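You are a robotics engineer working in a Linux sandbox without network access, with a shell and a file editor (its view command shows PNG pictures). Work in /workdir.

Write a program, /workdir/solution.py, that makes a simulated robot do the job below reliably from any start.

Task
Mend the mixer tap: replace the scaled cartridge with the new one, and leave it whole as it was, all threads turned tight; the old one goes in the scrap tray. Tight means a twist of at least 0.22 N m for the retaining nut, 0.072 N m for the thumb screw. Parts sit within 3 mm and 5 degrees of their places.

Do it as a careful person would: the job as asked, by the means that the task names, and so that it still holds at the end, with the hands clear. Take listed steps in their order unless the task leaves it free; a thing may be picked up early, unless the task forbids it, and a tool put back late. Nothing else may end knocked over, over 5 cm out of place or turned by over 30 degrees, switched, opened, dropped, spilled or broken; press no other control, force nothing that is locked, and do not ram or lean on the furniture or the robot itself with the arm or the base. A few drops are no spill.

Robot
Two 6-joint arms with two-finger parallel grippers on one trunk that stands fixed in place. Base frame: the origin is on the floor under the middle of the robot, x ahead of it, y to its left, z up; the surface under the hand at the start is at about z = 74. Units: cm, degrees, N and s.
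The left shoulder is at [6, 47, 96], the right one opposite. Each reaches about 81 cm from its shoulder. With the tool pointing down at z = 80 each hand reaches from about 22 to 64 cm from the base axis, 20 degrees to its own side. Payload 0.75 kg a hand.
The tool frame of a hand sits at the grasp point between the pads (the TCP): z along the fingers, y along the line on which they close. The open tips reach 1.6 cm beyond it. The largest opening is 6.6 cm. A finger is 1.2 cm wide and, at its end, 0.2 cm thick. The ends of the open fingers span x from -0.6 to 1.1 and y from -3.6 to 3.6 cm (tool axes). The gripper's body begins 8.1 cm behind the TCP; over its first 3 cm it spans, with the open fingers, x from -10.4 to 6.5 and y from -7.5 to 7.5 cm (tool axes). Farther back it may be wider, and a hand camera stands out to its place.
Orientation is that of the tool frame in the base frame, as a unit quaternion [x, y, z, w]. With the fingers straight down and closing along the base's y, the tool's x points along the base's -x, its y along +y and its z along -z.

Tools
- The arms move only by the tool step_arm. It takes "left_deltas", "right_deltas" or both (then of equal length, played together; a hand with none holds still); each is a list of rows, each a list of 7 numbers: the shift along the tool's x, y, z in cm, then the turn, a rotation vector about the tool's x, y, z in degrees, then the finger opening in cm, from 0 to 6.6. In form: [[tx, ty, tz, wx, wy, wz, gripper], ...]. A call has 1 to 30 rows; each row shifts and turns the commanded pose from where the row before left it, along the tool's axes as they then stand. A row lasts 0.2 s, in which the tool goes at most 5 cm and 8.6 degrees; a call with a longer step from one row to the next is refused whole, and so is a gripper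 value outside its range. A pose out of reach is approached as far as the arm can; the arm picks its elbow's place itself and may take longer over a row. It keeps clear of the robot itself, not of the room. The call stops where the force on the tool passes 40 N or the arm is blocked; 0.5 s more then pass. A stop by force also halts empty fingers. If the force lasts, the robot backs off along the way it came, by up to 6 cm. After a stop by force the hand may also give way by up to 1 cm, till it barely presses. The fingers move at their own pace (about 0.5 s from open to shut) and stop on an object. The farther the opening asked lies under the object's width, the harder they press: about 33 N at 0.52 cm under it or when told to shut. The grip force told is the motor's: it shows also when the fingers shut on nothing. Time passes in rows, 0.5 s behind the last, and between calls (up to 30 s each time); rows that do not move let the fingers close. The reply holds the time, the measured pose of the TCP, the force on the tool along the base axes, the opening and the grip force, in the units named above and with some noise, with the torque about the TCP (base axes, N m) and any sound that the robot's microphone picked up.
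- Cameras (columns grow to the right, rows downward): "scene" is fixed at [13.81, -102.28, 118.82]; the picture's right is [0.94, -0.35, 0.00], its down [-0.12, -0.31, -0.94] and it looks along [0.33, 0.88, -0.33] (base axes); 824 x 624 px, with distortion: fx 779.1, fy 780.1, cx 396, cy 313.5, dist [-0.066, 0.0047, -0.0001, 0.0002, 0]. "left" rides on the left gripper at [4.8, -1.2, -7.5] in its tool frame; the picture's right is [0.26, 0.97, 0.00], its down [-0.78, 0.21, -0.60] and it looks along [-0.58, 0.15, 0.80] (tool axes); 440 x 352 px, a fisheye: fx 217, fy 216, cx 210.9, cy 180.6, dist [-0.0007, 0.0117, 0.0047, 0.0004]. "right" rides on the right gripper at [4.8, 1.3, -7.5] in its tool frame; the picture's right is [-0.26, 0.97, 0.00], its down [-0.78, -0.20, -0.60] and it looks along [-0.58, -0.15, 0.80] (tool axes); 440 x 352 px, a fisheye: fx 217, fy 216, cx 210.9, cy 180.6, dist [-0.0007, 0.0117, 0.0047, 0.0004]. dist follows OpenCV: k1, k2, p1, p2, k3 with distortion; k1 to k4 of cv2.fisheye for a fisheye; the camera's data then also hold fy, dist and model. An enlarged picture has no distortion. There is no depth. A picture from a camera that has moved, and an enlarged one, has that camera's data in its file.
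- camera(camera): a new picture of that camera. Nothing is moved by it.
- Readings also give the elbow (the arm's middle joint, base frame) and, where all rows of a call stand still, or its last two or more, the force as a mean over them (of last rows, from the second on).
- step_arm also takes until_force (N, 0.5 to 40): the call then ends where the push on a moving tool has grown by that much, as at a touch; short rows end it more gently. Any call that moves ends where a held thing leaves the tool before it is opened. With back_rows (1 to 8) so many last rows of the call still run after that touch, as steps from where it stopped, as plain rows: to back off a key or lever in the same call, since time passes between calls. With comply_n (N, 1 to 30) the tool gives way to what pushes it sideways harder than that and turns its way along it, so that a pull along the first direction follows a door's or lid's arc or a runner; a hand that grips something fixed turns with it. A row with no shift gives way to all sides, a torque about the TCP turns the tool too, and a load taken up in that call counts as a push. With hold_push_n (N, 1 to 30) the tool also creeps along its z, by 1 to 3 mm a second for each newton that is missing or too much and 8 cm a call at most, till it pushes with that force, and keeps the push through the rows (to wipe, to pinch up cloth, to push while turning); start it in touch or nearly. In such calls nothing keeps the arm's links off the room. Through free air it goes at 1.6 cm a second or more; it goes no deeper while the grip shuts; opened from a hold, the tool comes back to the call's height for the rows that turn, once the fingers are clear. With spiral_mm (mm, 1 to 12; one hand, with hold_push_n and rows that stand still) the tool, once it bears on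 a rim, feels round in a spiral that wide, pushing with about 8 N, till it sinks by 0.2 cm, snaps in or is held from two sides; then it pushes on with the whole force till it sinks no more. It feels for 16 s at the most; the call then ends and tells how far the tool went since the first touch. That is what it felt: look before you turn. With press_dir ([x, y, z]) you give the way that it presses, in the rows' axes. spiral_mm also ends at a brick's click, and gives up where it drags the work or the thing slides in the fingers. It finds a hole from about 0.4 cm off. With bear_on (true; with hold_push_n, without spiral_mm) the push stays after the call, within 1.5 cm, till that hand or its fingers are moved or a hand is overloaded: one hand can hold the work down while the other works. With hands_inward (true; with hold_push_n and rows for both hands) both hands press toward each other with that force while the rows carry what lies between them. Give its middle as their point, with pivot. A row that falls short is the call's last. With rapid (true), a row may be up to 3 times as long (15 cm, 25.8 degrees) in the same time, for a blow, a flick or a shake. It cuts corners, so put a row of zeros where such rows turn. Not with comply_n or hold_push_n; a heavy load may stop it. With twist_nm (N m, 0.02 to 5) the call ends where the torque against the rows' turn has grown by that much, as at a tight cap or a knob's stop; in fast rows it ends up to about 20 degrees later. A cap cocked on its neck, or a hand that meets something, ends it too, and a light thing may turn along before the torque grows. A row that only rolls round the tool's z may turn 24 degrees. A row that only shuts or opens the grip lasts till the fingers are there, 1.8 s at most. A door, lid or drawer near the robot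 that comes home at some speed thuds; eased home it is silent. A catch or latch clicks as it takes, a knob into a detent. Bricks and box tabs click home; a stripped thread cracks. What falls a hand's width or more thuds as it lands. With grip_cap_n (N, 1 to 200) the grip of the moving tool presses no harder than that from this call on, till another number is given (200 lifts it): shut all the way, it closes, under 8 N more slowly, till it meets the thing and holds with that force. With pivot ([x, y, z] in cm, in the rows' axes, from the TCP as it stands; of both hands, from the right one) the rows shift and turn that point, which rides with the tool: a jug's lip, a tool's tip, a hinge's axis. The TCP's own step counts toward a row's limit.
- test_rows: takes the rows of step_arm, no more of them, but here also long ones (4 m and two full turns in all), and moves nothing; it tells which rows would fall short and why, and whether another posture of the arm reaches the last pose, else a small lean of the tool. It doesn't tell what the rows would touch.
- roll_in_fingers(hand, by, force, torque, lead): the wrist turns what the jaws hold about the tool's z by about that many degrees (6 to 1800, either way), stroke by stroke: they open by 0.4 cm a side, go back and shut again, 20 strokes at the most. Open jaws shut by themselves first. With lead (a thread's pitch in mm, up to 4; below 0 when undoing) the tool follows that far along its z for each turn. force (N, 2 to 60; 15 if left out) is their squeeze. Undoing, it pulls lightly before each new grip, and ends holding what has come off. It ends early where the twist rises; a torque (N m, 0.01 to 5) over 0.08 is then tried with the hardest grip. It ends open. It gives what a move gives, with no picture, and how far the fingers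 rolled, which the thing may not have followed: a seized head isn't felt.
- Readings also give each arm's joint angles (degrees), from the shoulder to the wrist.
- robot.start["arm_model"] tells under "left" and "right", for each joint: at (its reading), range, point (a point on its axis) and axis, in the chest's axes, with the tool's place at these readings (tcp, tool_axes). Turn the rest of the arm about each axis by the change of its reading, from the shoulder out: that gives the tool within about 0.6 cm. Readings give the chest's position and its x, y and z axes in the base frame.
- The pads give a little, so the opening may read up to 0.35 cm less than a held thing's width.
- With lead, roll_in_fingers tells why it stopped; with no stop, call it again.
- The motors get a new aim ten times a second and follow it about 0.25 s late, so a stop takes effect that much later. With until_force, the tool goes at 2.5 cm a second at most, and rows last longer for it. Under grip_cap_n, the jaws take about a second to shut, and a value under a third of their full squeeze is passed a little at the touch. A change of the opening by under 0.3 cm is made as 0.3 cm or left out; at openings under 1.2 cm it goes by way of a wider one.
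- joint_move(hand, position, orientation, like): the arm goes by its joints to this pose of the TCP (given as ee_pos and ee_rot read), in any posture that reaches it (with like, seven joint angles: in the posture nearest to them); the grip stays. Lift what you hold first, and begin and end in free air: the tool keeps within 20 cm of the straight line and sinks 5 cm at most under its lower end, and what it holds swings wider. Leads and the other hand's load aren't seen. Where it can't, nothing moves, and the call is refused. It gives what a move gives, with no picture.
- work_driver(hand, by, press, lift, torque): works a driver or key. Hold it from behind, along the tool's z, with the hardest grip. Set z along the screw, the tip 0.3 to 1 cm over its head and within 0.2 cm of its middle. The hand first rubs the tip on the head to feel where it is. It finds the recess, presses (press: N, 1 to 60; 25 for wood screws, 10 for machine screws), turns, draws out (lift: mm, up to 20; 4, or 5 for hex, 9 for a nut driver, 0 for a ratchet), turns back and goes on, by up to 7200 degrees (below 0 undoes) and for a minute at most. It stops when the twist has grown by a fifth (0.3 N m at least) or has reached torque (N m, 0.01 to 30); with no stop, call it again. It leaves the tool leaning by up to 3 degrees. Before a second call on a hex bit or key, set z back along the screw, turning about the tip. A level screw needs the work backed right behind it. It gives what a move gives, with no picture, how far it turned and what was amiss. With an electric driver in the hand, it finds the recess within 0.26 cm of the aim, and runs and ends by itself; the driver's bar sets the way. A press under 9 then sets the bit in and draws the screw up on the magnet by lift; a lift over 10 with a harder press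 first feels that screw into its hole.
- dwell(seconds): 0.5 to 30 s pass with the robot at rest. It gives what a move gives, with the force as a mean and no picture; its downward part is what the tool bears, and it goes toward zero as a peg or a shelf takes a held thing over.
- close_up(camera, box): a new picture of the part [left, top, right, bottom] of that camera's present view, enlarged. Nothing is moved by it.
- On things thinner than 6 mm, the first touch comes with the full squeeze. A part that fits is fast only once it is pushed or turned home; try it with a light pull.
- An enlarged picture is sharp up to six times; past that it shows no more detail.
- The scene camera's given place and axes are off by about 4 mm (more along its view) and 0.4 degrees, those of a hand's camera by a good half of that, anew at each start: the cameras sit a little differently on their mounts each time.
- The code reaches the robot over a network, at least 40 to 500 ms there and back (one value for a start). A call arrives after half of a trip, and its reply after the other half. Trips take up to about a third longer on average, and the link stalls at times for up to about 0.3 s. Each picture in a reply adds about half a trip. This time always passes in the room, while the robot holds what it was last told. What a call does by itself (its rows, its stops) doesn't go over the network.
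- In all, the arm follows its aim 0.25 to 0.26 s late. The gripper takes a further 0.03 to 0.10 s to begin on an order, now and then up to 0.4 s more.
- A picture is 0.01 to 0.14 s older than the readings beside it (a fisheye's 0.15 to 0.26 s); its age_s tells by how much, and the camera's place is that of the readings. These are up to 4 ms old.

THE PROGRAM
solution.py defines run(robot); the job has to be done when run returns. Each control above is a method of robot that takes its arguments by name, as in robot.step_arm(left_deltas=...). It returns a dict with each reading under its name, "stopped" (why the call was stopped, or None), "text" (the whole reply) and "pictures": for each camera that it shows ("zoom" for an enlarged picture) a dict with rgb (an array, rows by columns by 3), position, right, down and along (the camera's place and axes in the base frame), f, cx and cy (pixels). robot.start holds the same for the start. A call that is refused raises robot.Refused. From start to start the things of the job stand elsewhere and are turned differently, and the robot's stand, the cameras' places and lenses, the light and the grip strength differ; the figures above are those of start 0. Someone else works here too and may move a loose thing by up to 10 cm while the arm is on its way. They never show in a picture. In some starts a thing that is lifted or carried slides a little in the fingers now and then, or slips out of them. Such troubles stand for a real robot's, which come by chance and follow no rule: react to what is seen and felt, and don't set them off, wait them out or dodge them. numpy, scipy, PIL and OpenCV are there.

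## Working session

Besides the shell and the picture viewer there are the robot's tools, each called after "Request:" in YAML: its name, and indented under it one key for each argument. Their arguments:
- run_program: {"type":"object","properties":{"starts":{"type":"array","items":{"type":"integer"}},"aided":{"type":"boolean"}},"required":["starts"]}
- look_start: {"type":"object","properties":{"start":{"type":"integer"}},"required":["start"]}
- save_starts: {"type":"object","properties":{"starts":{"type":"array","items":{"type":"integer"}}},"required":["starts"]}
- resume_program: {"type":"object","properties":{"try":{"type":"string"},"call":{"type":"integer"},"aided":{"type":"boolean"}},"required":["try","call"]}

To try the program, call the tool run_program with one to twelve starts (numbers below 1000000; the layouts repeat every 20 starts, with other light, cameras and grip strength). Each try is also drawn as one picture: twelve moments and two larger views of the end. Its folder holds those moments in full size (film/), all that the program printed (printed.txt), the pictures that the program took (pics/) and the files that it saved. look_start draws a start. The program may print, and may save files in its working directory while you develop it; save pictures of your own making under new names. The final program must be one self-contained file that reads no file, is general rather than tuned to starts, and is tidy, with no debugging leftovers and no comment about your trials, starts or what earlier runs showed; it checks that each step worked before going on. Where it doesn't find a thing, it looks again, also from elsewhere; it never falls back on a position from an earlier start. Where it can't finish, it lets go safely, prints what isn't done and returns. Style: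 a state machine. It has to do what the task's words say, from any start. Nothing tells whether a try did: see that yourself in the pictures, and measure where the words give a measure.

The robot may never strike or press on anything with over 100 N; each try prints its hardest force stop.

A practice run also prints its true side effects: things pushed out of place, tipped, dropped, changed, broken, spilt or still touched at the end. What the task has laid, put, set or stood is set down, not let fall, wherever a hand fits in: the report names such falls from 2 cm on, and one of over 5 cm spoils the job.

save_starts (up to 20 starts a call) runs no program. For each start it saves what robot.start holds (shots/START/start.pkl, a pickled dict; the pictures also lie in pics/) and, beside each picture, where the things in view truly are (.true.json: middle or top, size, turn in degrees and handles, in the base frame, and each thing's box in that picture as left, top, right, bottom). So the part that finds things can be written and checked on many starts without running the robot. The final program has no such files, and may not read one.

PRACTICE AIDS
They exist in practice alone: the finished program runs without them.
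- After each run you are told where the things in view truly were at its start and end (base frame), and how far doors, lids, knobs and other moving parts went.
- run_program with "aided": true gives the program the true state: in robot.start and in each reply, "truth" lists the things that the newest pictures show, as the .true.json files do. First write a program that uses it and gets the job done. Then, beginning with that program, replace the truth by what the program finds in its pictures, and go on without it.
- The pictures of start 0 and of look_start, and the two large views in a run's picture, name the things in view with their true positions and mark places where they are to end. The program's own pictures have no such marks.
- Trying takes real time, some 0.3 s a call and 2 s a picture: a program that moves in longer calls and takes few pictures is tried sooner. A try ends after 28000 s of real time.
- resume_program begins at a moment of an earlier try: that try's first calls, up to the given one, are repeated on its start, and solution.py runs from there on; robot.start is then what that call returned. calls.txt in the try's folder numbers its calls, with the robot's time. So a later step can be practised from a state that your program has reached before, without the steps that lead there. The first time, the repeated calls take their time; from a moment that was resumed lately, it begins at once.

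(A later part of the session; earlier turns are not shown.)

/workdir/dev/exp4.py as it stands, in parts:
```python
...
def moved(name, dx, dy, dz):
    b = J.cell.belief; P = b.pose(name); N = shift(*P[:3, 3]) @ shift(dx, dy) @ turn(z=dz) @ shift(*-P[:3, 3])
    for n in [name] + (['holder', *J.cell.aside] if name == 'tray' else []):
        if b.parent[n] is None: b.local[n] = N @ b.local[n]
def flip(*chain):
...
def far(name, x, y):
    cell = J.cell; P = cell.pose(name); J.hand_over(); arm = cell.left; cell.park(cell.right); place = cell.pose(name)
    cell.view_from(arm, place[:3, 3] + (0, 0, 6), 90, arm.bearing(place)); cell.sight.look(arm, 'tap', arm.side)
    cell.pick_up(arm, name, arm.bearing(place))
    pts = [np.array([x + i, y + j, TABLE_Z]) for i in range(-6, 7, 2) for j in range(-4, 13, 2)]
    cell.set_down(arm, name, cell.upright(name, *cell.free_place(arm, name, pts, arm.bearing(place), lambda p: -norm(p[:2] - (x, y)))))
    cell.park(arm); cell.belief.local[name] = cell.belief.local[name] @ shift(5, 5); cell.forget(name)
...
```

```bash
cd /workdir/dev; cat src/00_head.py src/50_arm.py src/60_sight.py
```

```text
"""Mends the mixer tap: strips it, swaps the cartridge, and builds it up again.

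Units are cm, degrees, N and s. A frame is a 4 x 4 matrix; a twist is a small shift and a small turn, six numbers.
"""
import contextlib
import copy
import itertools
from functools import cache, partial
from typing import NamedTuple

import cv2
import numpy as np
from scipy.spatial import ConvexHull
from scipy.spatial.transform import Rotation


# ---------------------------------------------------------------- the arms

class Arm:
    """One arm with its fingers and camera. Poses are true ones, as far as the belief knows them."""
    PLAY = np.array([0.09, 0.6, 0.24, 0.15, 0.12, 0.15])
    STIFFNESS = np.array([75, 463, 396, 17, 65, 18])    # of each joint, in N cm per degree
    OPEN = 6.6
    SWING = 162.0
    STEP = 0.2

    def __init__(self, robot, belief, side):
        self.robot, self.belief, self.side = robot, belief, side
        self.chain = Chain(robot.start, side)
        self.lens = View(robot.start["pictures"][side])
        self.mount = invert(self.read_pose(robot.start)) @ self.lens.pose
        belief.add_arm(side, self.chain, self.mount)
        self.eye = side + " eye"
        self.opening = self.OPEN
        self.lead = np.zeros(6)
        self.heard = ""
        self.take(robot.start)

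    def read_pose(self, reply):
        return frame(Rotation.from_quat(reply[self.side + "_ee_rot"]).as_matrix(), reply[self.side + "_ee_pos"])

    def take(self, reply):
        reading = self.read_pose(reply)
        self.joints = np.array(reply[self.side + "_joint angles"])[Chain.JOINTS]
        at, jacobian = self.chain.forward(self.joints)
        self.joints += np.linalg.solve(jacobian.T @ jacobian + 1e-3 * np.eye(6), jacobian.T @ to_twist(invert(at) @ reading))
        self.belief.read(self.side, reading, self.joints)
        self.width, self.squeeze = reply[self.side + "_width"], reply[self.side + "_grasp_force"]
        self.force, self.torque = np.array(reply[self.side + "_force"]), np.array(reply[self.side + "_ft_torque"])
        self.stopped = reply["stopped"]
        self.heard += "".join(line for line in reply["text"].splitlines() if line.startswith("heard"))

    @property
    def pose(self):
        return self.belief.pose(self.side)

    def in_model(self, pose):
        """A true pose of the tool, as the arm's model has it."""
        base = self.belief.local[self.side + " base"] @ shift(*-self.chain.shoulder)
        rest = invert(self.chain.forward(self.joints)[0]) @ self.belief.readings[self.side][0] @ self.belief.local[self.side]
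        return invert(base) @ pose @ invert(rest)

    def solve(self, pose, near):
        """The joint readings at which the tool truly has this pose."""
        offsets = self.belief.offsets[self.side + " joints"]
        return self.chain.inverse(self.in_model(pose), near + offsets) - offsets

    def lack(self, pose):
        """By how much the arm is too short for a pose."""
        return norm(apply(self.in_model(pose), self.chain.wrist) - self.chain.shoulder) - self.chain.reach

    def feasible(self, pose, tip=0.0):
        """The pose, leaning outward about the point `tip` cm ahead of the TCP as far as the arm's reach asks."""
        pivot, bearing = apply(pose, [0, 0, tip]), np.radians(self.bearing(pose))
        for _ in range(6):
            lean = np.degrees(max(0.0, self.lack(pose)) / (norm(self.chain.wrist) + tip))
            pose = shift(*pivot) @ turn(lean * np.sin(bearing), -lean * np.cos(bearing)) @ shift(*-pivot) @ pose
        return pose

    def send(self, rows, **options):
        rows = [[float(value) for value in row] + [float(self.opening)] for row in rows]
        self.take(self.robot.step_arm(**{self.side + "_deltas": rows}, **options))

    def drive(self, path, rest=0, **options):
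        """Goes through joint readings, a row each; every joint's aim leads by the play that its friction leaves."""
        before, lead, aims = self.joints, self.lead, [self.joints + self.lead]
        for last, joints in zip([before] + path, path):
            lead = np.clip(lead + (joints - last) * self.PLAY / 0.06, -self.PLAY, self.PLAY)
            aims.append(joints + lead)
        aimed = [self.chain.forward(aim)[0] for aim in aims + aims[-1:] * rest]
        rows = [to_twist(invert(a) @ b) for a, b in zip(aimed, aimed[1:])]
        for first in range(0, len(rows), 30):
            self.send(rows[first:first + 30], **options)
            if self.stopped:
                self.lead = np.zeros(6)
                return
        moved = (self.joints - before) * np.sign(lead) > 0.06
        self.lead = np.where(moved, lead, np.clip(aims[-1] - self.joints, -0.7 * self.PLAY, 0.7 * self.PLAY))

    def follow(self, poses, **options):
        path = [self.joints]
        for pose in poses:
            last = path[-1]
            joints = self.solve(self.feasible(pose), last)
            step = to_twist(invert(self.chain.forward(last)[0]) @ self.chain.forward(joints)[0])
            count = int(max(norm(step[:3]) / 3.8, norm(step[3:]) / 7.2)) + 1
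            path += [last + (joints - last) * (row + 1) / count for row in range(count)]
        self.drive(path[1:], **options)

    def bearing(self, pose):
        return np.degrees(np.arctan2(*(pose[:3, 3] - self.chain.shoulder)[1::-1]))

    def wrist_turn(self, pose):
        """How far the hand is turned, seen from above, from where its last joint is centred."""
        return wrap(heading(pose @ DOWN) - self.bearing(pose))

    def line(self, target, start=None, pace=3.0):
        """Poses along the straight way to a target, at most `pace` cm apart, that keep the last joint in its range."""
        start = self.pose if start is None else start
        spin = self.wrist_turn(target) - self.wrist_turn(start) + self.bearing(target) - self.bearing(start)
        lean, way = to_twist(invert(turn(z=spin) @ start) @ target)[3:], target[:3, 3] - start[:3, 3]
        count = int(np.ceil(max(norm(way) / pace, (abs(spin) + norm(lean)) / min(6.5, 8 * pace), 1e-3)))
        return [frame((turn(z=spin * part) @ start @ turn(*lean * part))[:3, :3], start[:3, 3] + way * part)
                for part in np.arange(1, count + 1) / count]

    def go(self, target, pace=3.0, **options):
        self.follow(self.line(target, pace=pace), **options)

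    def miss(self, target, tip=0.0):
        """How far the point `tip` cm ahead of the TCP is off its place, along the base axes, and the tool off its axes."""
        pose = self.pose
        return np.r_[apply(pose, [0, 0, tip]) - apply(target, [0, 0, tip]), to_twist(invert(target) @ pose)[3:]]

    def nudge(self, target, tip=0.0, spin=0.0):
        """A short move by the three big joints alone: the wrist's joints slip by too much at a time."""
        jacobian = self.pose[:3, :3] @ (carry(shift(z=tip)) @ self.chain.forward(self.joints)[1])[:3, :3]
        step = np.linalg.solve(jacobian.T @ jacobian + 2e-4 * np.eye(3), -jacobian.T @ self.miss(target, tip)[:3])
        self.drive([self.joints + np.r_[step, 0, 0, spin] * part for part in (0.5, 1)])

    def settle(self, target, tip=0.0, within=0.07):
        """Brings the point `tip` cm ahead of the TCP to its place, asking less as it goes on, and tells whether it did."""
        target, lag = self.feasible(target, tip), np.zeros(2)
        for attempt in range(20):
            miss, ease = self.miss(target, tip), min(1 + attempt / 8, 2.2)
            if norm(miss[3:]) > ease * (0.6 + 4 * within):
                self.go(target, pace=0.5)
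            elif norm(miss[:2]) > ease * within or abs(miss[2]) > ease * max(within, 0.14):
                self.nudge(target, tip)
            else:
                return True
            lag = 0.8 * lag + self.miss(target, tip)[:2]
            if self.stopped or self.force[2] > 13 or norm(lag) > 1.1:
                break
        return False

    def creep(self, rise, force, over=None, tip=0.0, spin=0.0):
        """Goes up (or down) in short steps until something holds against it with that force, and then eases off.

        With `over`, a pose, it keeps above that; with `spin`, it turns by so much a step while it is held back.
        It tells whether it got all the way.
        """
        sign, goal = np.sign(rise), self.pose[2, 3] + rise
        free, lag = 2.0, 0.0
        for _ in range(int(abs(rise) / self.STEP) + 12):
            before = self.pose
            if sign * (goal - before[2, 3]) < 0.05:
                return True
            length = min(self.STEP, abs(goal - before[2, 3]) + 0.04)
            base = before if over is None or lag > 0.15 else shift(z=before[2, 3] - over[2, 3]) @ over
            self.nudge(shift(z=sign * length) @ base, tip, spin * (lag > 0.3 and abs(self.joints[5] + spin) < self.SWING))
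            gain, against = sign * (self.pose[2, 3] - before[2, 3]), -sign * self.force[2]
            lag = max(0.0, lag + length - gain)
            if gain > 0.6 * length and against < 6:
                free, lag = max(against, 1.0), 0.0
            elif self.stopped or against > free + force:
                break
        if not self.stopped:
            self.send([np.r_[self.pose[2, :3] * -sign * min(lag, 0.5 + force / 12), 0, 0, 0]])
        return sign * (goal - self.pose[2, 3]) < 0.05

    def press(self, force):
        """Bears straight down on what the fingers touch with that force, by the give of each joint, and eases off."""
        pose, jacobian = self.chain.forward(self.joints)
        give = np.degrees(jacobian[:3].T @ pose[2, :3]) * -force / self.STIFFNESS
        self.drive([self.joints + give * part for part in (0.2, 0.4, 0.6, 0.75, 0.9, 1, 1, 1, 1, 0.6, 0.3, 0)])

    def roll(self, angle, step=24.0, **options):
        """Turns the last joint alone."""
        count = int(np.ceil(abs(angle) / step))
        for first in range(0, count, 30):
            self.send([[0, 0, 0, 0, 0, angle / count]] * min(30, count - first), **options)
            if self.stopped:
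                return

    def grip(self, opening, **options):
        self.opening = opening
        self.send([np.zeros(6)], **options)

    def picture(self, points=None):
        """The camera's whole view, or the enlarged part of it that holds the points (given in the camera's frame)."""
        if points is None:
            view = View(self.robot.camera(camera=self.side)["pictures"][self.side])
        else:
            view = View(self.robot.close_up(camera=self.side, box=self.lens.box_for(points))["pictures"]["zoom"])
        self.belief.read(self.side, view.pose @ invert(self.mount), self.joints)
        return view



# ---------------------------------------------------------------- seeing things

class Standpoint(NamedTuple):
    """Stands in for an arm as it was when it took a picture."""
    side: str
    eye: str
    width: float


class Sight:
    """Finds things in the hands' pictures, and keeps the belief in step with what these show."""
    STANDING = np.array([1, 1, 0.02, 0.05, 0.05, 1])
    TOTTER = np.array([0, 0, 0.4, 6, 6, 0])
    SLIDE = np.array([0.15, 0.05, 0.45, 1.5, 5.0, 3.0])
    PAD = shift(z=1.2)

    def __init__(self, belief):
        self.belief = belief
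        self.things = set()

    def enter(self, name, parent, pose, sigma):
        self.belief.put(name, parent, pose, sigma)
        self.things.add(name)

    def clearance(self, points, *ignored):
        """How far the points are from everything that is not carried."""
        return min((SHAPES[name].distance(apply(invert(self.belief.pose(name)), points)) for name in self.things
                    if name not in ignored and self.belief.parent[name] not in self.belief.chains), default=np.inf)

    def blockers(self, arm, name=None):
        shapes = {other: SHAPES[other] for other in self.things} | {arm.side: finger_shape(arm.width)}
        return [(shape, self.belief.pose(other, arm.eye)) for other, shape in shapes.items() if other != name]

    def in_fingers(self, name, sigma):
        """The covariance of a held thing that may have moved by `sigma`, along the tool's axes and about the pads."""
        change = carry(invert(self.PAD) @ self.belief.local[name])
        return change @ np.diag(np.square(sigma)) @ change.T

    def doubt(self, name):
        """How a thing may have moved unseen."""
        parent = self.belief.parent[name]
        if parent in self.belief.chains:
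            return self.in_fingers(name, self.SLIDE)
        return np.diag(np.square([0.3, 0.3, 0, 0, 0, 3] if parent is None else np.zeros(6)))

    def measure(self, arm, view, name, least):
        """Looks for a thing in a picture near where it is believed to be, and gives the fit if it was good enough to use."""
        shape, doubt = (finger_shape(arm.width), np.zeros((6, 6))) if name == arm.side else (SHAPES[name], self.doubt(name))
        pose, spread, blockers = self.belief.pose(name, arm.eye), self.belief.spread(name, arm.eye), self.blockers(arm, name)
        fit = Fit(view, shape, pose, spread, blockers)
        if doubt.any() and (fit.share < 0.9 or fit.surprise > 2.5):
            wide = Fit(view, shape, pose, spread + doubt, blockers)
            fit = wide if wide.share > fit.share + (0.03 if fit.surprise < 4 else -0.03) else fit
        if fit.share < least or fit.count < 20 or fit.surprise > 6:
            return None
        if fit.evidence(spread + doubt) > fit.evidence(spread) + 2:
            self.belief.loosen(name, doubt)
        self.belief.update(name, arm.eye, fit.information, fit.pull)
        return fit

    def fit(self, arm, view, name, least=0.55):
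        """Measures a thing, and tells how well it was seen, from 0 to 1."""
        fit = self.measure(arm, view, name, least)
        return fit.score if fit else 0.0

    def enlarge(self, arm, *names, room=0.6):
        """Takes a picture that just holds the named things."""
        points = []
        for name in names:
            pose = self.belief.pose(name, arm.eye)
            shape = finger_shape(arm.width) if name == arm.side else SHAPES[name]
            edges = apply(pose, shape.edges(invert(pose)[:3, 3])[:, :3])
            margin = room + 2 * np.sqrt(np.diag(self.belief.spread(name, arm.eye))[:3].max())
            margin = max(margin, 3.0 - np.ptp(edges[:, 0]) / 2)
            points += [edges + (margin, margin, 0), edges - (margin, margin, 0)]
        return arm.picture(np.vstack(points))

    def around(self, arm, point, radius):
        """Takes a picture of what stands on the ground round a point."""
        return arm.picture(apply(invert(self.belief.pose(arm.eye)), point + prism(ring(radius, 8), 0, 3)))

    def look(self, arm, *names, also=()):
        """Measures the named things in a new picture, and tells whether it showed the first of them."""
        view = self.enlarge(arm, *names)
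        return [self.fit(arm, view, name) for name in (*names, *also)][0] > 0

    def candidates(self, arm, view, name, ground, reach):
        """Likely poses of a thing that stands on the xy plane of `ground`, within `reach` of its origin."""
        shape, in_eye = SHAPES[name], invert(self.belief.pose(arm.eye)) @ ground
        headings = np.arange(0, shape.period or 1, 10) - shape.period / 2
        poses = [ground @ pose for pose in view.candidates(shape, in_eye, reach, headings, self.blockers(arm, name))]
        return [pose for pose in poses if name not in PARTS or self.clearance(apply(pose, [[0, 0, 0.8]]), name) > 0.3][:4]

    def sighted(self, arm, name, pose, sigma, totter=0):
        """Enters a standing thing that was made out to `sigma` (cm) against the camera, wherever that truly is."""
        self.enter(name, None, pose, self.STANDING * [10, 10, 1, 1, 1, 20] + totter)
        self.belief.know(name, arm.eye, self.belief.pose(name, arm.eye), [sigma, sigma, np.inf, np.inf, np.inf, 5])

    def best(self, trials, least):
        """Makes each trial on the belief as it is, and keeps what came of the best one, if that is good enough."""
        before = outcome = self.belief.snapshot(), set(self.things)
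        for trial in trials:
            score = trial()
            if score > least:
                least, outcome = score, (self.belief.snapshot(), set(self.things))
            self.belief.restore(before[0])
            self.things = set(before[1])
        self.belief.restore(outcome[0])
        self.things = outcome[1]
        return outcome is not before

    def orient(self, arm, name):
        """Tries a standing thing at every heading in a new picture, and keeps the one that fits best."""
        def trial(angle):
            self.belief.local[name] = self.belief.local[name] @ turn(z=angle)
            self.belief.loosen(name, [0.05, 0.05, 0, 0, 0, 6])
            return self.fit(arm, view, name)
        view = self.enlarge(arm, name)
        return self.best([partial(trial, angle) for angle in range(0, SHAPES[name].period, 15)], 0.55)

    def search(self, arm, view, ground, reach, name):
        """Finds a standing thing anew."""
        def trial(pose):
            self.sighted(arm, name, pose, 0.6)
            return self.fit(arm, view, name, 0.5)
        return self.best([partial(trial, pose) for pose in self.candidates(arm, view, name, ground, reach)], 0.5)

    def search_part(self, looks, ground, reach, part):
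        """Finds a part in the way of resting that fits best in all the looks, each a standpoint and its picture."""
        def trial(name, pose):
            self.sighted(looks[0][0], name, pose, 0.6, self.TOTTER)
            fits = [self.measure(*look, name, 0.5) for look in looks]
            gap = apply(self.belief.pose(name), SHAPES[name].corners)[:, 2].min() - ground[2, 3]
            par = 0.5 + max(0, -0.6 * (gap + 0.35), 0.1 * (gap - 0.4))    # it can lie on something, but not in the ground
            return all(fits) and sum((fit.score - par) * np.sqrt(fit.count) for fit in fits)
        trials = [partial(trial, name, pose) for name in rests(part) if name not in UNSTEADY
                  for pose in self.candidates(*looks[0], name, ground, reach) if NEAR_X < pose[0, 3] < FAR_X]
        return self.best(trials, 0.75 * len(looks) * (part != "screw"))

    def remember(self, arm):
        """Keeps an arm's standpoint in the belief, so that its picture can be used after it has moved on."""
        for name, source in (("past", arm.side), ("past eye", arm.eye)):
            self.belief.put(name, source, np.eye(4), np.zeros(6))
            self.belief.attach(name, None, np.zeros(6))
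        return Standpoint("past", "past eye", arm.width)
```

```bash
cd /workdir/dev; cat plan.py exp4.py mk.sh build.py; cat tail.py
```

```text
def fit(part, f): return (part, 'fit', 'travel', 1, f)
def off(top, code): return (f"state == 'take_off' and top == {top!r} and not held", code)
def at(state, part, code): return (f"state == {state!r} and held == {part!r}", code)
def fetch(n, code): return (f"state == 'fetch' and len(stack) == {n}", code)
PLANS = {
 80: ([off('old', "flip('nut', 'nut on edge', 'nut on its head')")], "state == 'take_off' and top == 'old'"),
 81: ([off('nut', "flip('dome', 'dome on edge', 'dome on its head')")], "state == 'take_off' and top == 'nut'"),
 82: ([off('screw', "flip('cover', 'cover on edge', 'cover on its head')"), off('dome', "flip('lever', 'lever on end')")], "state == 'take_off' and top == 'dome'"),
 83: ([at('put_aside', 'cover', "far('cover', 33, 12)"), at('put_aside', 'nut', "far('nut', 45, 10)")], "state == 'take_off' and top == 'old'"),
 84: ([fit('new', .5), fit('dome', .9), fit('screw', .7)], None),
 85: ([fit('nut', .95), fit('lever', .8), fit('cover', .6)], None),
 86: ([off('lever', "moved('tap', 5, -6, 15)"), at('put_aside', 'dome', "moved('tray', -5, 7, -15)"), at('scrap', 'old', "moved('scrap', 4, 7, 20)"),
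       at('fit', 'nut', "moved('tap', -4, 7, -15)"), fetch(3, "moved('tray', 6, -6, 15)")], None),
 87: ([at('put_aside', 'screw', "moved('tray', 5, 7, 10)"), ("state == 'take_over'", "moved('old', 4, -7, 30)"), at('fit', 'new', "moved('tap', 6, 6, 10)"),
       fetch(4, "moved('tray', -6, -6, -15)"), at('fit', 'cover', "moved('tap', -6, -5, 10)")], None),
}
# deliberate faults: start -> [drop (part, state, where, nth, fraction) | event (state, part, nth, code)]
import os

CTX = []; COUNT = {}; NOW = [None]
def _ctx(cls, name):
    f = getattr(cls, name)
    @functools.wraps(f)
    def g(s, *a, **k):
        key = (s.held(a[0]), NOW[0], name); COUNT[key] = COUNT.get(key, 0) + 1
        CTX.append((*key, COUNT[key]))
        try: return f(s, *a, **k)
        finally: CTX.pop()
    setattr(cls, name, g)
for n in ('lift', 'travel'): _ctx(Cell, n)
_send2 = Arm.send
def _send3(s, rows, **k):
    hit = next((p for p in PLAN if len(p) == 5 and CTX and p[:4] == CTX[-1]), None)
    if hit is None: return _send2(s, rows, **k)
    PLAN.remove(hit); n = max(1, min(int(hit[4] * len(rows)), len(rows) - 1, 24)); w = min(6.6, s.width + 1.0)
    rr = [[*map(float, r), 0.] for r in rows[:n]] + [[*map(float, r), w] for r in rows[n:n + 2]] + [[0.] * 6 + [w]] * 2 + [[0.] * 7] * 2
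    s.take(L.step_arm(**{s.side + '_deltas': rr})); s.take(L.step_arm(**{s.side + '_deltas': [[0.] * 7]})); s.stopped = 'dropped on purpose'; say('** DROP', hit, status(s))
Arm.send = _send3
_att = Job.attempt; LIMIT = 5000
def moved(name, dx, dy, dz):
    b = J.cell.belief; P = b.pose(name); N = shift(*P[:3, 3]) @ shift(dx, dy) @ turn(z=dz) @ shift(*-P[:3, 3])
    for n in [name] + (['holder', *J.cell.aside] if name == 'tray' else []):
        if b.parent[n] is None: b.local[n] = N @ b.local[n]
def flip(*chain):
    cell = J.cell; arm = cell.right
    cell.aside.discard(chain[0])
    for a, b in zip(chain, chain[1:]):
        keep = PARTS[a], PARTS[b]
        PARTS[a] = PARTS[a]._replace(righted=b, rolls=(-90, 90)); PARTS[b] = PARTS[b]._replace(righted=None)
        try:
            if a == chain[0]: cell.belief.local[a] = cell.belief.local[a] @ turn(z=arm.bearing(cell.pose(a)) - 95 - 90 - heading(cell.pose(a)))
            for _ in range(3):
                cell.pick_up(arm, a, heading(cell.pose(a)) + 90)
                if cell.can_right(a, cell.belief.local[a]): break
                cell.grip = Grip(0, 1)
                rolls = arm.bearing(cell.pose('tray')) + np.array([-95, 95])
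                cell.view_from(arm, cell.pose('tray')[:3, 3], 92, -90)
                x = apply(cell.pose('tray'), [(i * 1.5, j * 1.5, FLOOR) for i in range(-4, 5) for j in range(-4, 5)])
                PARTS[a] = PARTS[a]._replace(righted=None)
                cell.set_down(arm, a, cell.upright(a, *cell.free_place(arm, a, x, -90)))
                PARTS[a] = PARTS[a]._replace(righted=b)
            cell.regard_as(arm, a, b); cell.put_in(arm, b, 'tray')
        finally: PARTS[a], PARTS[b] = keep
    cell.forget(chain[-1])
def far(name, x, y):
    cell = J.cell; P = cell.pose(name); J.hand_over(); arm = cell.left; cell.park(cell.right); place = cell.pose(name)
    cell.view_from(arm, place[:3, 3] + (0, 0, 6), 90, arm.bearing(place)); cell.sight.look(arm, 'tap', arm.side)
    cell.pick_up(arm, name, arm.bearing(place))
    pts = [np.array([x + i, y + j, TABLE_Z]) for i in range(-6, 7, 2) for j in range(-4, 13, 2)]
    cell.set_down(arm, name, cell.upright(name, *cell.free_place(arm, name, pts, arm.bearing(place), lambda p: -norm(p[:2] - (x, y)))))
    cell.park(arm); cell.belief.local[name] = cell.belief.local[name] @ shift(5, 5); cell.forget(name)
def _att1(s, state):
    NOW[0] = state.__name__; cell = s.cell
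    env = dict(state=state.__name__, stack=cell.stack, job=s, held=cell.held(cell.right) or cell.held(cell.left), top=cell.stack[-1] if cell.stack else None, mending=s.scrapped)
    for p in list(PLAN):
        if len(p) == 2 and eval(p[0], env):
            PLAN.remove(p); say('** EVENT', p); NOW[0] = 'event'; s.patience = 130
            try: eval(p[1])
            except Setback as e: print('event', e); return s.recover
            if not p[1].startswith('moved'): return s.resume
            NOW[0] = state.__name__
    if NOW[0] == 'resume' and not s.lost() and not s.fallen() and s.patience < 90 and not COUNT.get(('pat', len(cell.stack), s.scrapped)):
        COUNT['pat', len(cell.stack), s.scrapped] = 1; say('patience was', s.patience); s.patience = 90
    if STOP and not PLAN and eval(STOP, env): say('STOP'); return None
    return _att(s, state)
Job.attempt = _att1
def run(robot):
    global PLAN, STOP
    state = begin(robot); k = int(os.getcwd().split('start')[-1]); PLAN, STOP = PLANS.get(k, ([], None)); PLAN = list(PLAN)
    if STATE: PLAN = [p for p in PLAN if p in globals().get('KEEP', [])]
    drive(J, state)
#!/bin/bash
cd /workdir/dev; cat tail.py plan.py exp4.py > /tmp/t.py; cd /workdir; python3 dev/build.py /tmp/t.py "$@"
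import sys,glob,base64,os,re
# usage: build.py [tail.py [state.pkl]]
src=''.join(open(f).read() for f in sorted(glob.glob('/workdir/dev/src/*.py')))
open('/workdir/dev/core.py','w').write(src)
if len(sys.argv)>1:
    st=os.path.abspath(sys.argv[2]) if len(sys.argv)>2 else ''
    src+='\nSTATE='+repr(st)+'\n'+open('/workdir/dev/devlib.py').read()+'\n'+open(sys.argv[1]).read()
open('/workdir/solution.py','w').write(src.rstrip('\n')+'\n')
compile(src,'solution.py','exec')
# ---- dev instrumentation
import traceback, functools, gc, resource
L = None; LIMIT = 2600
def say(*a): print(f'[{L.n} {L.t:.0f}s]', *a, *([time.strftime('%X')] if str(a[0]).startswith(('==', 'EXC')) else []), file=L.out, flush=True)
_fits = []
_Fit0 = Fit.__init__
def _Fit1(s, *a): _Fit0(s, *a); _fits.append(s)
Fit.__init__ = _Fit1
_fit0 = Sight.measure
def _fit1(s, arm, view, name, *a):
    _fits.clear(); r = _fit0(s, arm, view, name, *a)
    f = _fits[-1] if len(_fits) > 1 and _fits[-1].share > _fits[0].share + .03 else _fits[0]
    say('   fit', name, 'OK' if r else 'FAIL', 'n', f.count, 'share', *['%.2f' % g.share for g in _fits], 'sur %.1f' % f.surprise, f.twist)
    if not hasattr(view, 'tag'):
        view.tag = f'{L.n:03d}_{name}'; view.fits = {}
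    if name not in view.fits or view.fits[name].share <= f.share: view.fits[name] = f
    cv2.imwrite(view.tag + '.jpg', overlay(view, view.fits.values(), 1), [1, 85])
    _fits.clear()
    return r
Sight.measure = _fit1
_pic0 = Arm.picture
def _pic1(s, *a):
    gc.collect(); v = _pic0(s, *a)
    open(f'{L.n:03d}.pkl', 'wb').write(dumps(dict(view=v, belief=s.belief, width=s.width, side=s.side, things=set(J.cell.sight.things), truth=L.truth)))
    return v
Arm.picture = _pic1
def _view_get(s): return {k: v for k, v in s.__dict__.items() if k not in ('log', 'light', 'fits', 'tag', 'blurred')}
View.__getstate__ = _view_get
NAMES = dict(old='scaled cartridge', new='new cartridge', nut='retaining nut', dome='dome shroud', lever='mixer lever', screw='thumb screw', cover='screw cover')
def status(a):
    return f'p{a.pose[:3, 3]} F{a.force} Tz {a.torque[2]} q6 {a.joints[5]:.1f} w {a.width} {a.squeeze} {a.stopped or ""} ' + ' '.join(l for l in L.last['text'].split('\n') if 'heard' in l)
def trace(cls, name, after=None, before=False):
    f = getattr(cls, name)
    @functools.wraps(f)
    def g(s, *a, **k):
        short = [x.side if isinstance(x, Arm) else round(x, 2) if isinstance(x, float) else x for x in a if not isinstance(x, (np.ndarray, View, list))]
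        if before: say(name, *short)
        r = f(s, *a, **k)
        if after: say(' ', name, *short, '->', *after(s, a, r))
        return r
    setattr(cls, name, g)
for n in ('approach', 'mount', 'set_down', 'unscrew', 'screw_in', 'tighten', 'hunt', 'find_tray', 'find_tap', 'calibrate', 'identify', 'find_seated', 'regard_as'): trace(Cell, n, before=True)
trace(Arm, 'settle', lambda s, a, r: [r, s.miss(a[0], a[1] if len(a) > 1 else 0), 'elbow %.0f' % s.joints[2]])
trace(Arm, 'creep', lambda s, a, r: [r, status(s)])
trace(Cell, 'choose_grip', lambda s, a, r: [np.round(s.grip, 1), 'wt %.0f' % a[0].wrist_turn(s.grip_pose(a[1], s.grip)), 'room %.1f' % s.room(a[0], s.grip_pose(a[1], s.grip), s.opening_for(a[1]), a[1], 'holder')])
trace(Cell, 'free_place', lambda s, a, r: [r])
trace(Cell, 'identify', lambda s, a, r: [r and (s.found(a[0]), s.pose(s.found(a[0]))[:3, 3], round(heading(s.pose(s.found(a[0])))), round(np.degrees(np.arccos(np.clip((s.pose(s.found(a[0])) @ SHAPES[s.found(a[0])].rest)[2, 2], -1, 1))))), {k: v for k, v in L.truth.get(NAMES[a[0]], {}).items() if k in ('centre', 'yaw', 'tilt')}])
trace(Arm, 'press', lambda s, a, r: [status(s)])
trace(Cell, 'lever_angle', lambda s, a, r: [r, 'truth', L.truth.get('mixer lever', {}).get('yaw'), L.truth.get('mixer body', {}).get('yaw')])
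trace(Arm, 'roll', lambda s, a, r: [status(s)])
trace(Cell, 'close_on', lambda s, a, r: [status(a[0])])
trace(Cell, 'lift', lambda s, a, r: [to_twist(s.belief.local[a[1]] @ DOWN)[:3], s.belief.local[a[1]][:3, 2]])
_look0 = Sight.look
def _look1(s, arm, *names, **k):
    r = _look0(s, arm, *names, **k); n = names[0]; t = L.fresh.get(NAMES.get(n.split()[0]))
    if t: P = s.belief.pose(n); say('   truth', n, t['centre'], t['foot_top_z'], 'yaw', t['yaw'], 'tilt', t['tilt'], '| belief', P[:3, 3], 'yaw %.0f tilt %.1f' % (heading(P), np.degrees(np.arccos(min(1, P[2, 2])))))
    return r
Sight.look = _look1
def drive(job, state):
    try:
        while state:
            say('== STATE', state.__name__, job.cell.stack, resource.getrusage(0).ru_maxrss // 1024, 'MB')
            open(f'state_{L.n:03d}_{state.__name__}.bin', 'wb').write(dumps((L.n, L.truth, job, state.__name__)))
            state = job.attempt(state)
            if L.t > LIMIT: print('dev time limit'); break
    except Exception as e:
        say('EXC', traceback.format_exc()); print('EXC at', L.n, repr(e))
    print('end', L.n, job.cell.stack); say('== END')
_sb = Setback.__init__
def _sb1(s, *a): _sb(s, *a); say('!! SETBACK', *a, '| truth', {k: (t['centre'], t['yaw'], t['tilt']) for k, t in L.truth.items() if 'centre' in t and 'tilt' in t})
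Setback.__init__ = _sb1
_send0 = Arm.send
def _send1(s, rows, **k):
    _send0(s, rows, **k)
    if 'heard' in L.last['text'] or s.stopped: say('  **', s.side, status(s))
    elif len(rows) == 3 and rows[0][5] and not np.any(rows[1]): say('  probe', status(s))
Arm.send = _send1
def begin(robot):
    global L, J
    L = Link(robot); L.out = open('log.txt', 'w')
    if STATE:
        L.n, tr, J, name = loads(open(STATE, 'rb').read(), L); L.truth = {**tr, **L.truth}; J.patience = 100; J.cell.__dict__.setdefault('grip', Grip(0)); J.cell.swings = itertools.cycle((70, -70, 0)); return getattr(J, name)
    J = Job(L); return J.survey
def run(robot):
    state = begin(robot); drive(J, state)
```

```bash
cd /workdir/dev; cp -r src src_v12; cat > plan.py <<'E'
def fit(part, f): return (part, 'fit', 'travel', 1, f)
def off(top, code): return (f"state == 'take_off' and top == {top!r} and not held", code)
def at(state, part, code): return (f"state == {state!r} and held == {part!r}", code)
def fetch(n, code): return (f"state == 'fetch' and len(stack) == {n}", code)
PLANS = {
 82: ([at('put_aside', 'dome', "moved('tray', -5, 7, -15)")], "state == 'fetch'"),
 83: ([at('put_aside', 'cover', "far('cover', 33, 12)")], None),
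 93: ([fetch(0, "moved('new', -5, 5, 30)"), fetch(1, "moved('nut', 5, 6, 20)"), fetch(3, "moved('lever', -4, 6, 25)")], None),
 94: ([fetch(2, "moved('dome', 6, -5, 0)"), fetch(4, "moved('tray', 6, -6, 15)"), fetch(5, "moved('cover', -6, 4, 0)")], None),
 81: ([off('nut', "flip('dome', 'dome on edge')")], "state == 'take_off' and top == 'nut'"),
}
E
sed -i 's/LIMIT = 5000/LIMIT = 2600/' exp4.py; ./mk.sh; ls /workdir; ls /workdir/runs 2>/dev/null | tail -3
```

```text
dev
pics
runs
shots
solution.py
start0
033_start85
033_start86
033_start87
```

Request:
run_program:
  starts: [81,82,83,93,94]
  aided: true

```text
start 81: the program ran to its end; ended at 467 s after 264 calls; force stops 0; side effects: none; picture: runs/034_start81/film.png
truly, at the start (base frame, cm): mixer body middle [40.0, -13.9, 80.7], turned -102.0 degrees; new cartridge middle [49.6, -63.2, 77.7], turned -85.0 degrees; mixer lever middle [38.6, -13.6, 90.7], turned -102.0 degrees; dome shroud middle [41.9, -14.3, 87.8], turned -102.0 degrees; screw cover middle [41.9, -14.3, 92.2], turned -102.0 degrees; scrap top [35.3, 8.7, 74.4], turned -87.0 degrees; scrap tray middle [35.3, 8.7, 75.5], turned -87.0 degrees; tap leaflet middle [67.6, -28.2, 87.3], turned -92.0 degrees
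truly, at the end (base frame, cm): mixer body middle [40.0, -13.9, 80.7], turned -102.0 degrees; new cartridge middle [49.8, -63.2, 77.7], turned -86.0 degrees; mixer lever middle [47.1, -18.7, 76.3], turned 177.0 degrees; retaining nut middle [41.9, -14.3, 87.3], turned -102.0 degrees; dome shroud middle [39.5, -57.3, 75.7], turned 25.0 degrees; thumb screw middle [49.1, -46.8, 75.6], turned 133.0 degrees; screw cover middle [40.4, -49.7, 75.1], turned 179.0 degrees; scaled cartridge middle [41.9, -14.3, 87.7], turned -102.0 degrees; scrap top [35.3, 8.7, 74.4], turned -87.0 degrees; brown parts tray middle [41.2, -55.9, 74.8], turned -86.0 degrees; scrap tray middle [35.3, 8.7, 75.5], turned -87.0 degrees; tap leaflet middle [67.6, -28.2, 87.3], turned -92.0 degrees
put_aside: the lever left the fingers
event the dome on edge is not where it was
end 264 ['old', 'nut']

start 82: the program ran to its end; ended at 577 s after 342 calls; force stops 0; side effects: none; picture: runs/034_start82/film.png
truly, at the start (base frame, cm): mixer body middle [37.7, 0.2, 80.7], turned -95.0 degrees; new cartridge middle [48.0, -47.1, 77.7], turned -105.0 degrees; mixer lever middle [36.3, 0.3, 90.7], turned -95.0 degrees; dome shroud middle [39.6, 0.0, 87.8], turned -95.0 degrees; screw cover middle [39.6, 0.0, 92.2], turned -95.0 degrees; scrap top [39.2, 26.3, 74.4], turned -111.0 degrees; scrap tray middle [39.2, 26.3, 75.5], turned -111.0 degrees
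truly, at the end (base frame, cm): mixer body middle [38.4, -0.6, 80.7], turned -102.0 degrees; new cartridge middle [48.1, -47.1, 77.7], turned -105.0 degrees; mixer lever middle [45.5, -34.9, 75.9], turned 180.0 degrees; retaining nut middle [36.5, -35.8, 75.2], turned 158.0 degrees; dome shroud middle [36.6, -42.1, 75.7], turned -179.0 degrees; thumb screw middle [52.9, -31.2, 75.6], turned 137.0 degrees; screw cover middle [39.6, -30.4, 75.1], turned 178.0 degrees; scaled cartridge middle [38.9, 24.8, 77.7], turned -122.0 degrees; scrap top [39.2, 26.3, 74.4], turned -111.0 degrees; brown parts tray middle [42.5, -37.3, 74.8], turned -105.0 degrees; scrap tray middle [39.2, 26.3, 75.5], turned -111.0 degrees
put_aside: the tray is not where it was
end 342 []

start 83: the program ran to its end; ended at 2612 s after 1420 calls; force stops 0; side effects: mx cover is still touched; picture: runs/034_start83/film.png
truly, at the start (base frame, cm): mixer body middle [41.6, -12.6, 80.7], turned -159.0 degrees; new cartridge middle [53.4, -53.6, 77.7], turned -87.0 degrees; mixer lever middle [41.1, -11.3, 90.7], turned -159.0 degrees; dome shroud middle [42.3, -14.4, 87.8], turned -159.0 degrees; screw cover middle [42.3, -14.4, 92.2], turned -159.0 degrees; scrap top [45.0, 18.3, 74.4], turned -62.0 degrees; scrap tray middle [45.0, 18.3, 75.5], turned -62.0 degrees
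truly, at the end (base frame, cm): mixer body middle [41.6, -12.6, 80.7], turned -159.0 degrees; mixer lever middle [41.2, -11.3, 90.7], turned -160.0 degrees; dome shroud middle [42.3, -14.4, 87.8], turned -161.0 degrees; thumb screw middle [42.3, -14.4, 91.5], turned 179.0 degrees; screw cover middle [33.2, 8.6, 76.4], turned -5.0 degrees; scaled cartridge middle [45.5, 17.0, 77.7], turned -127.0 degrees; scrap top [45.0, 18.3, 74.4], turned -62.0 degrees; scrap tray middle [45.0, 18.3, 75.5], turned -62.0 degrees; brown parts tray middle [45.1, -46.0, 74.8], turned -87.0 degrees
dev time limit
end 1420 ['new', 'nut', 'dome', 'lever', 'screw']

start 93: the program ran to its end; ended at 1262 s after 840 calls; force stops 0; side effects: none; picture: runs/034_start93/film.png
truly, at the start (base frame, cm): mixer body middle [37.5, 0.1, 80.7], turned -161.0 degrees; new cartridge middle [54.6, -45.4, 77.7], turned -79.0 degrees; mixer lever middle [37.1, 1.4, 90.7], turned -161.0 degrees; dome shroud middle [38.2, -1.8, 87.8], turned -161.0 degrees; screw cover middle [38.2, -1.8, 92.2], turned -161.0 degrees; scrap top [39.7, 27.8, 74.4], turned -111.0 degrees; scrap tray middle [39.7, 27.8, 75.5], turned -111.0 degrees
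truly, at the end (base frame, cm): mixer body middle [37.4, 0.1, 80.7], turned -160.0 degrees; mixer lever middle [37.0, 1.4, 90.7], turned -161.0 degrees; dome shroud middle [38.1, -1.8, 87.8], turned -162.0 degrees; screw cover middle [38.1, -1.8, 92.2], turned -162.0 degrees; scaled cartridge middle [39.4, 26.4, 77.7], turned -120.0 degrees; scrap top [39.7, 27.8, 74.4], turned -111.0 degrees; scrap tray middle [39.7, 27.8, 75.5], turned -111.0 degrees; brown parts tray middle [45.3, -39.1, 74.8], turned -79.0 degrees
fetch: the new is not where it was
fetch: the nut is not where it was
fetch: the lever is not where it was
end 840 ['new', 'nut', 'dome', 'lever', 'screw', 'cover']

start 94: the program ran to its end; ended at 1362 s after 886 calls; force stops 0; side effects: none; picture: runs/034_start94/film.png
truly, at the start (base frame, cm): mixer body middle [33.5, 2.2, 80.7], turned -136.0 degrees; new cartridge middle [46.2, -38.6, 77.7], turned -101.0 degrees; mixer lever middle [32.5, 3.2, 90.7], turned -136.0 degrees; dome shroud middle [34.8, 0.8, 87.8], turned -136.0 degrees; screw cover middle [34.8, 0.8, 92.2], turned -136.0 degrees; scrap top [37.7, 30.1, 74.4], turned -106.0 degrees; scrap tray middle [37.7, 30.1, 75.5], turned -106.0 degrees; brown parts tray middle [39.8, -29.2, 74.8], turned -101.0 degrees
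truly, at the end (base frame, cm): mixer body middle [33.5, 2.2, 80.7], turned -135.0 degrees; new cartridge middle [34.8, 0.8, 87.7], turned -137.0 degrees; mixer lever middle [32.6, 3.2, 90.7], turned -137.0 degrees; dome shroud middle [34.8, 0.8, 87.8], turned -135.0 degrees; screw cover middle [34.8, 0.8, 92.2], turned -135.0 degrees; scrap top [37.8, 30.1, 74.4], turned -106.0 degrees; scrap tray middle [37.8, 30.1, 75.5], turned -106.0 degrees; brown parts tray middle [40.0, -29.1, 74.8], turned -101.0 degrees
fit: the new left the fingers
fetch: the dome is not where it was
fit: the lever left the fingers
fetch: the screw is not where it was
retrieve: the holder is not where it was
fetch: the cover is not where it was
end 886 ['new', 'nut', 'dome', 'lever', 'screw', 'cover']
```

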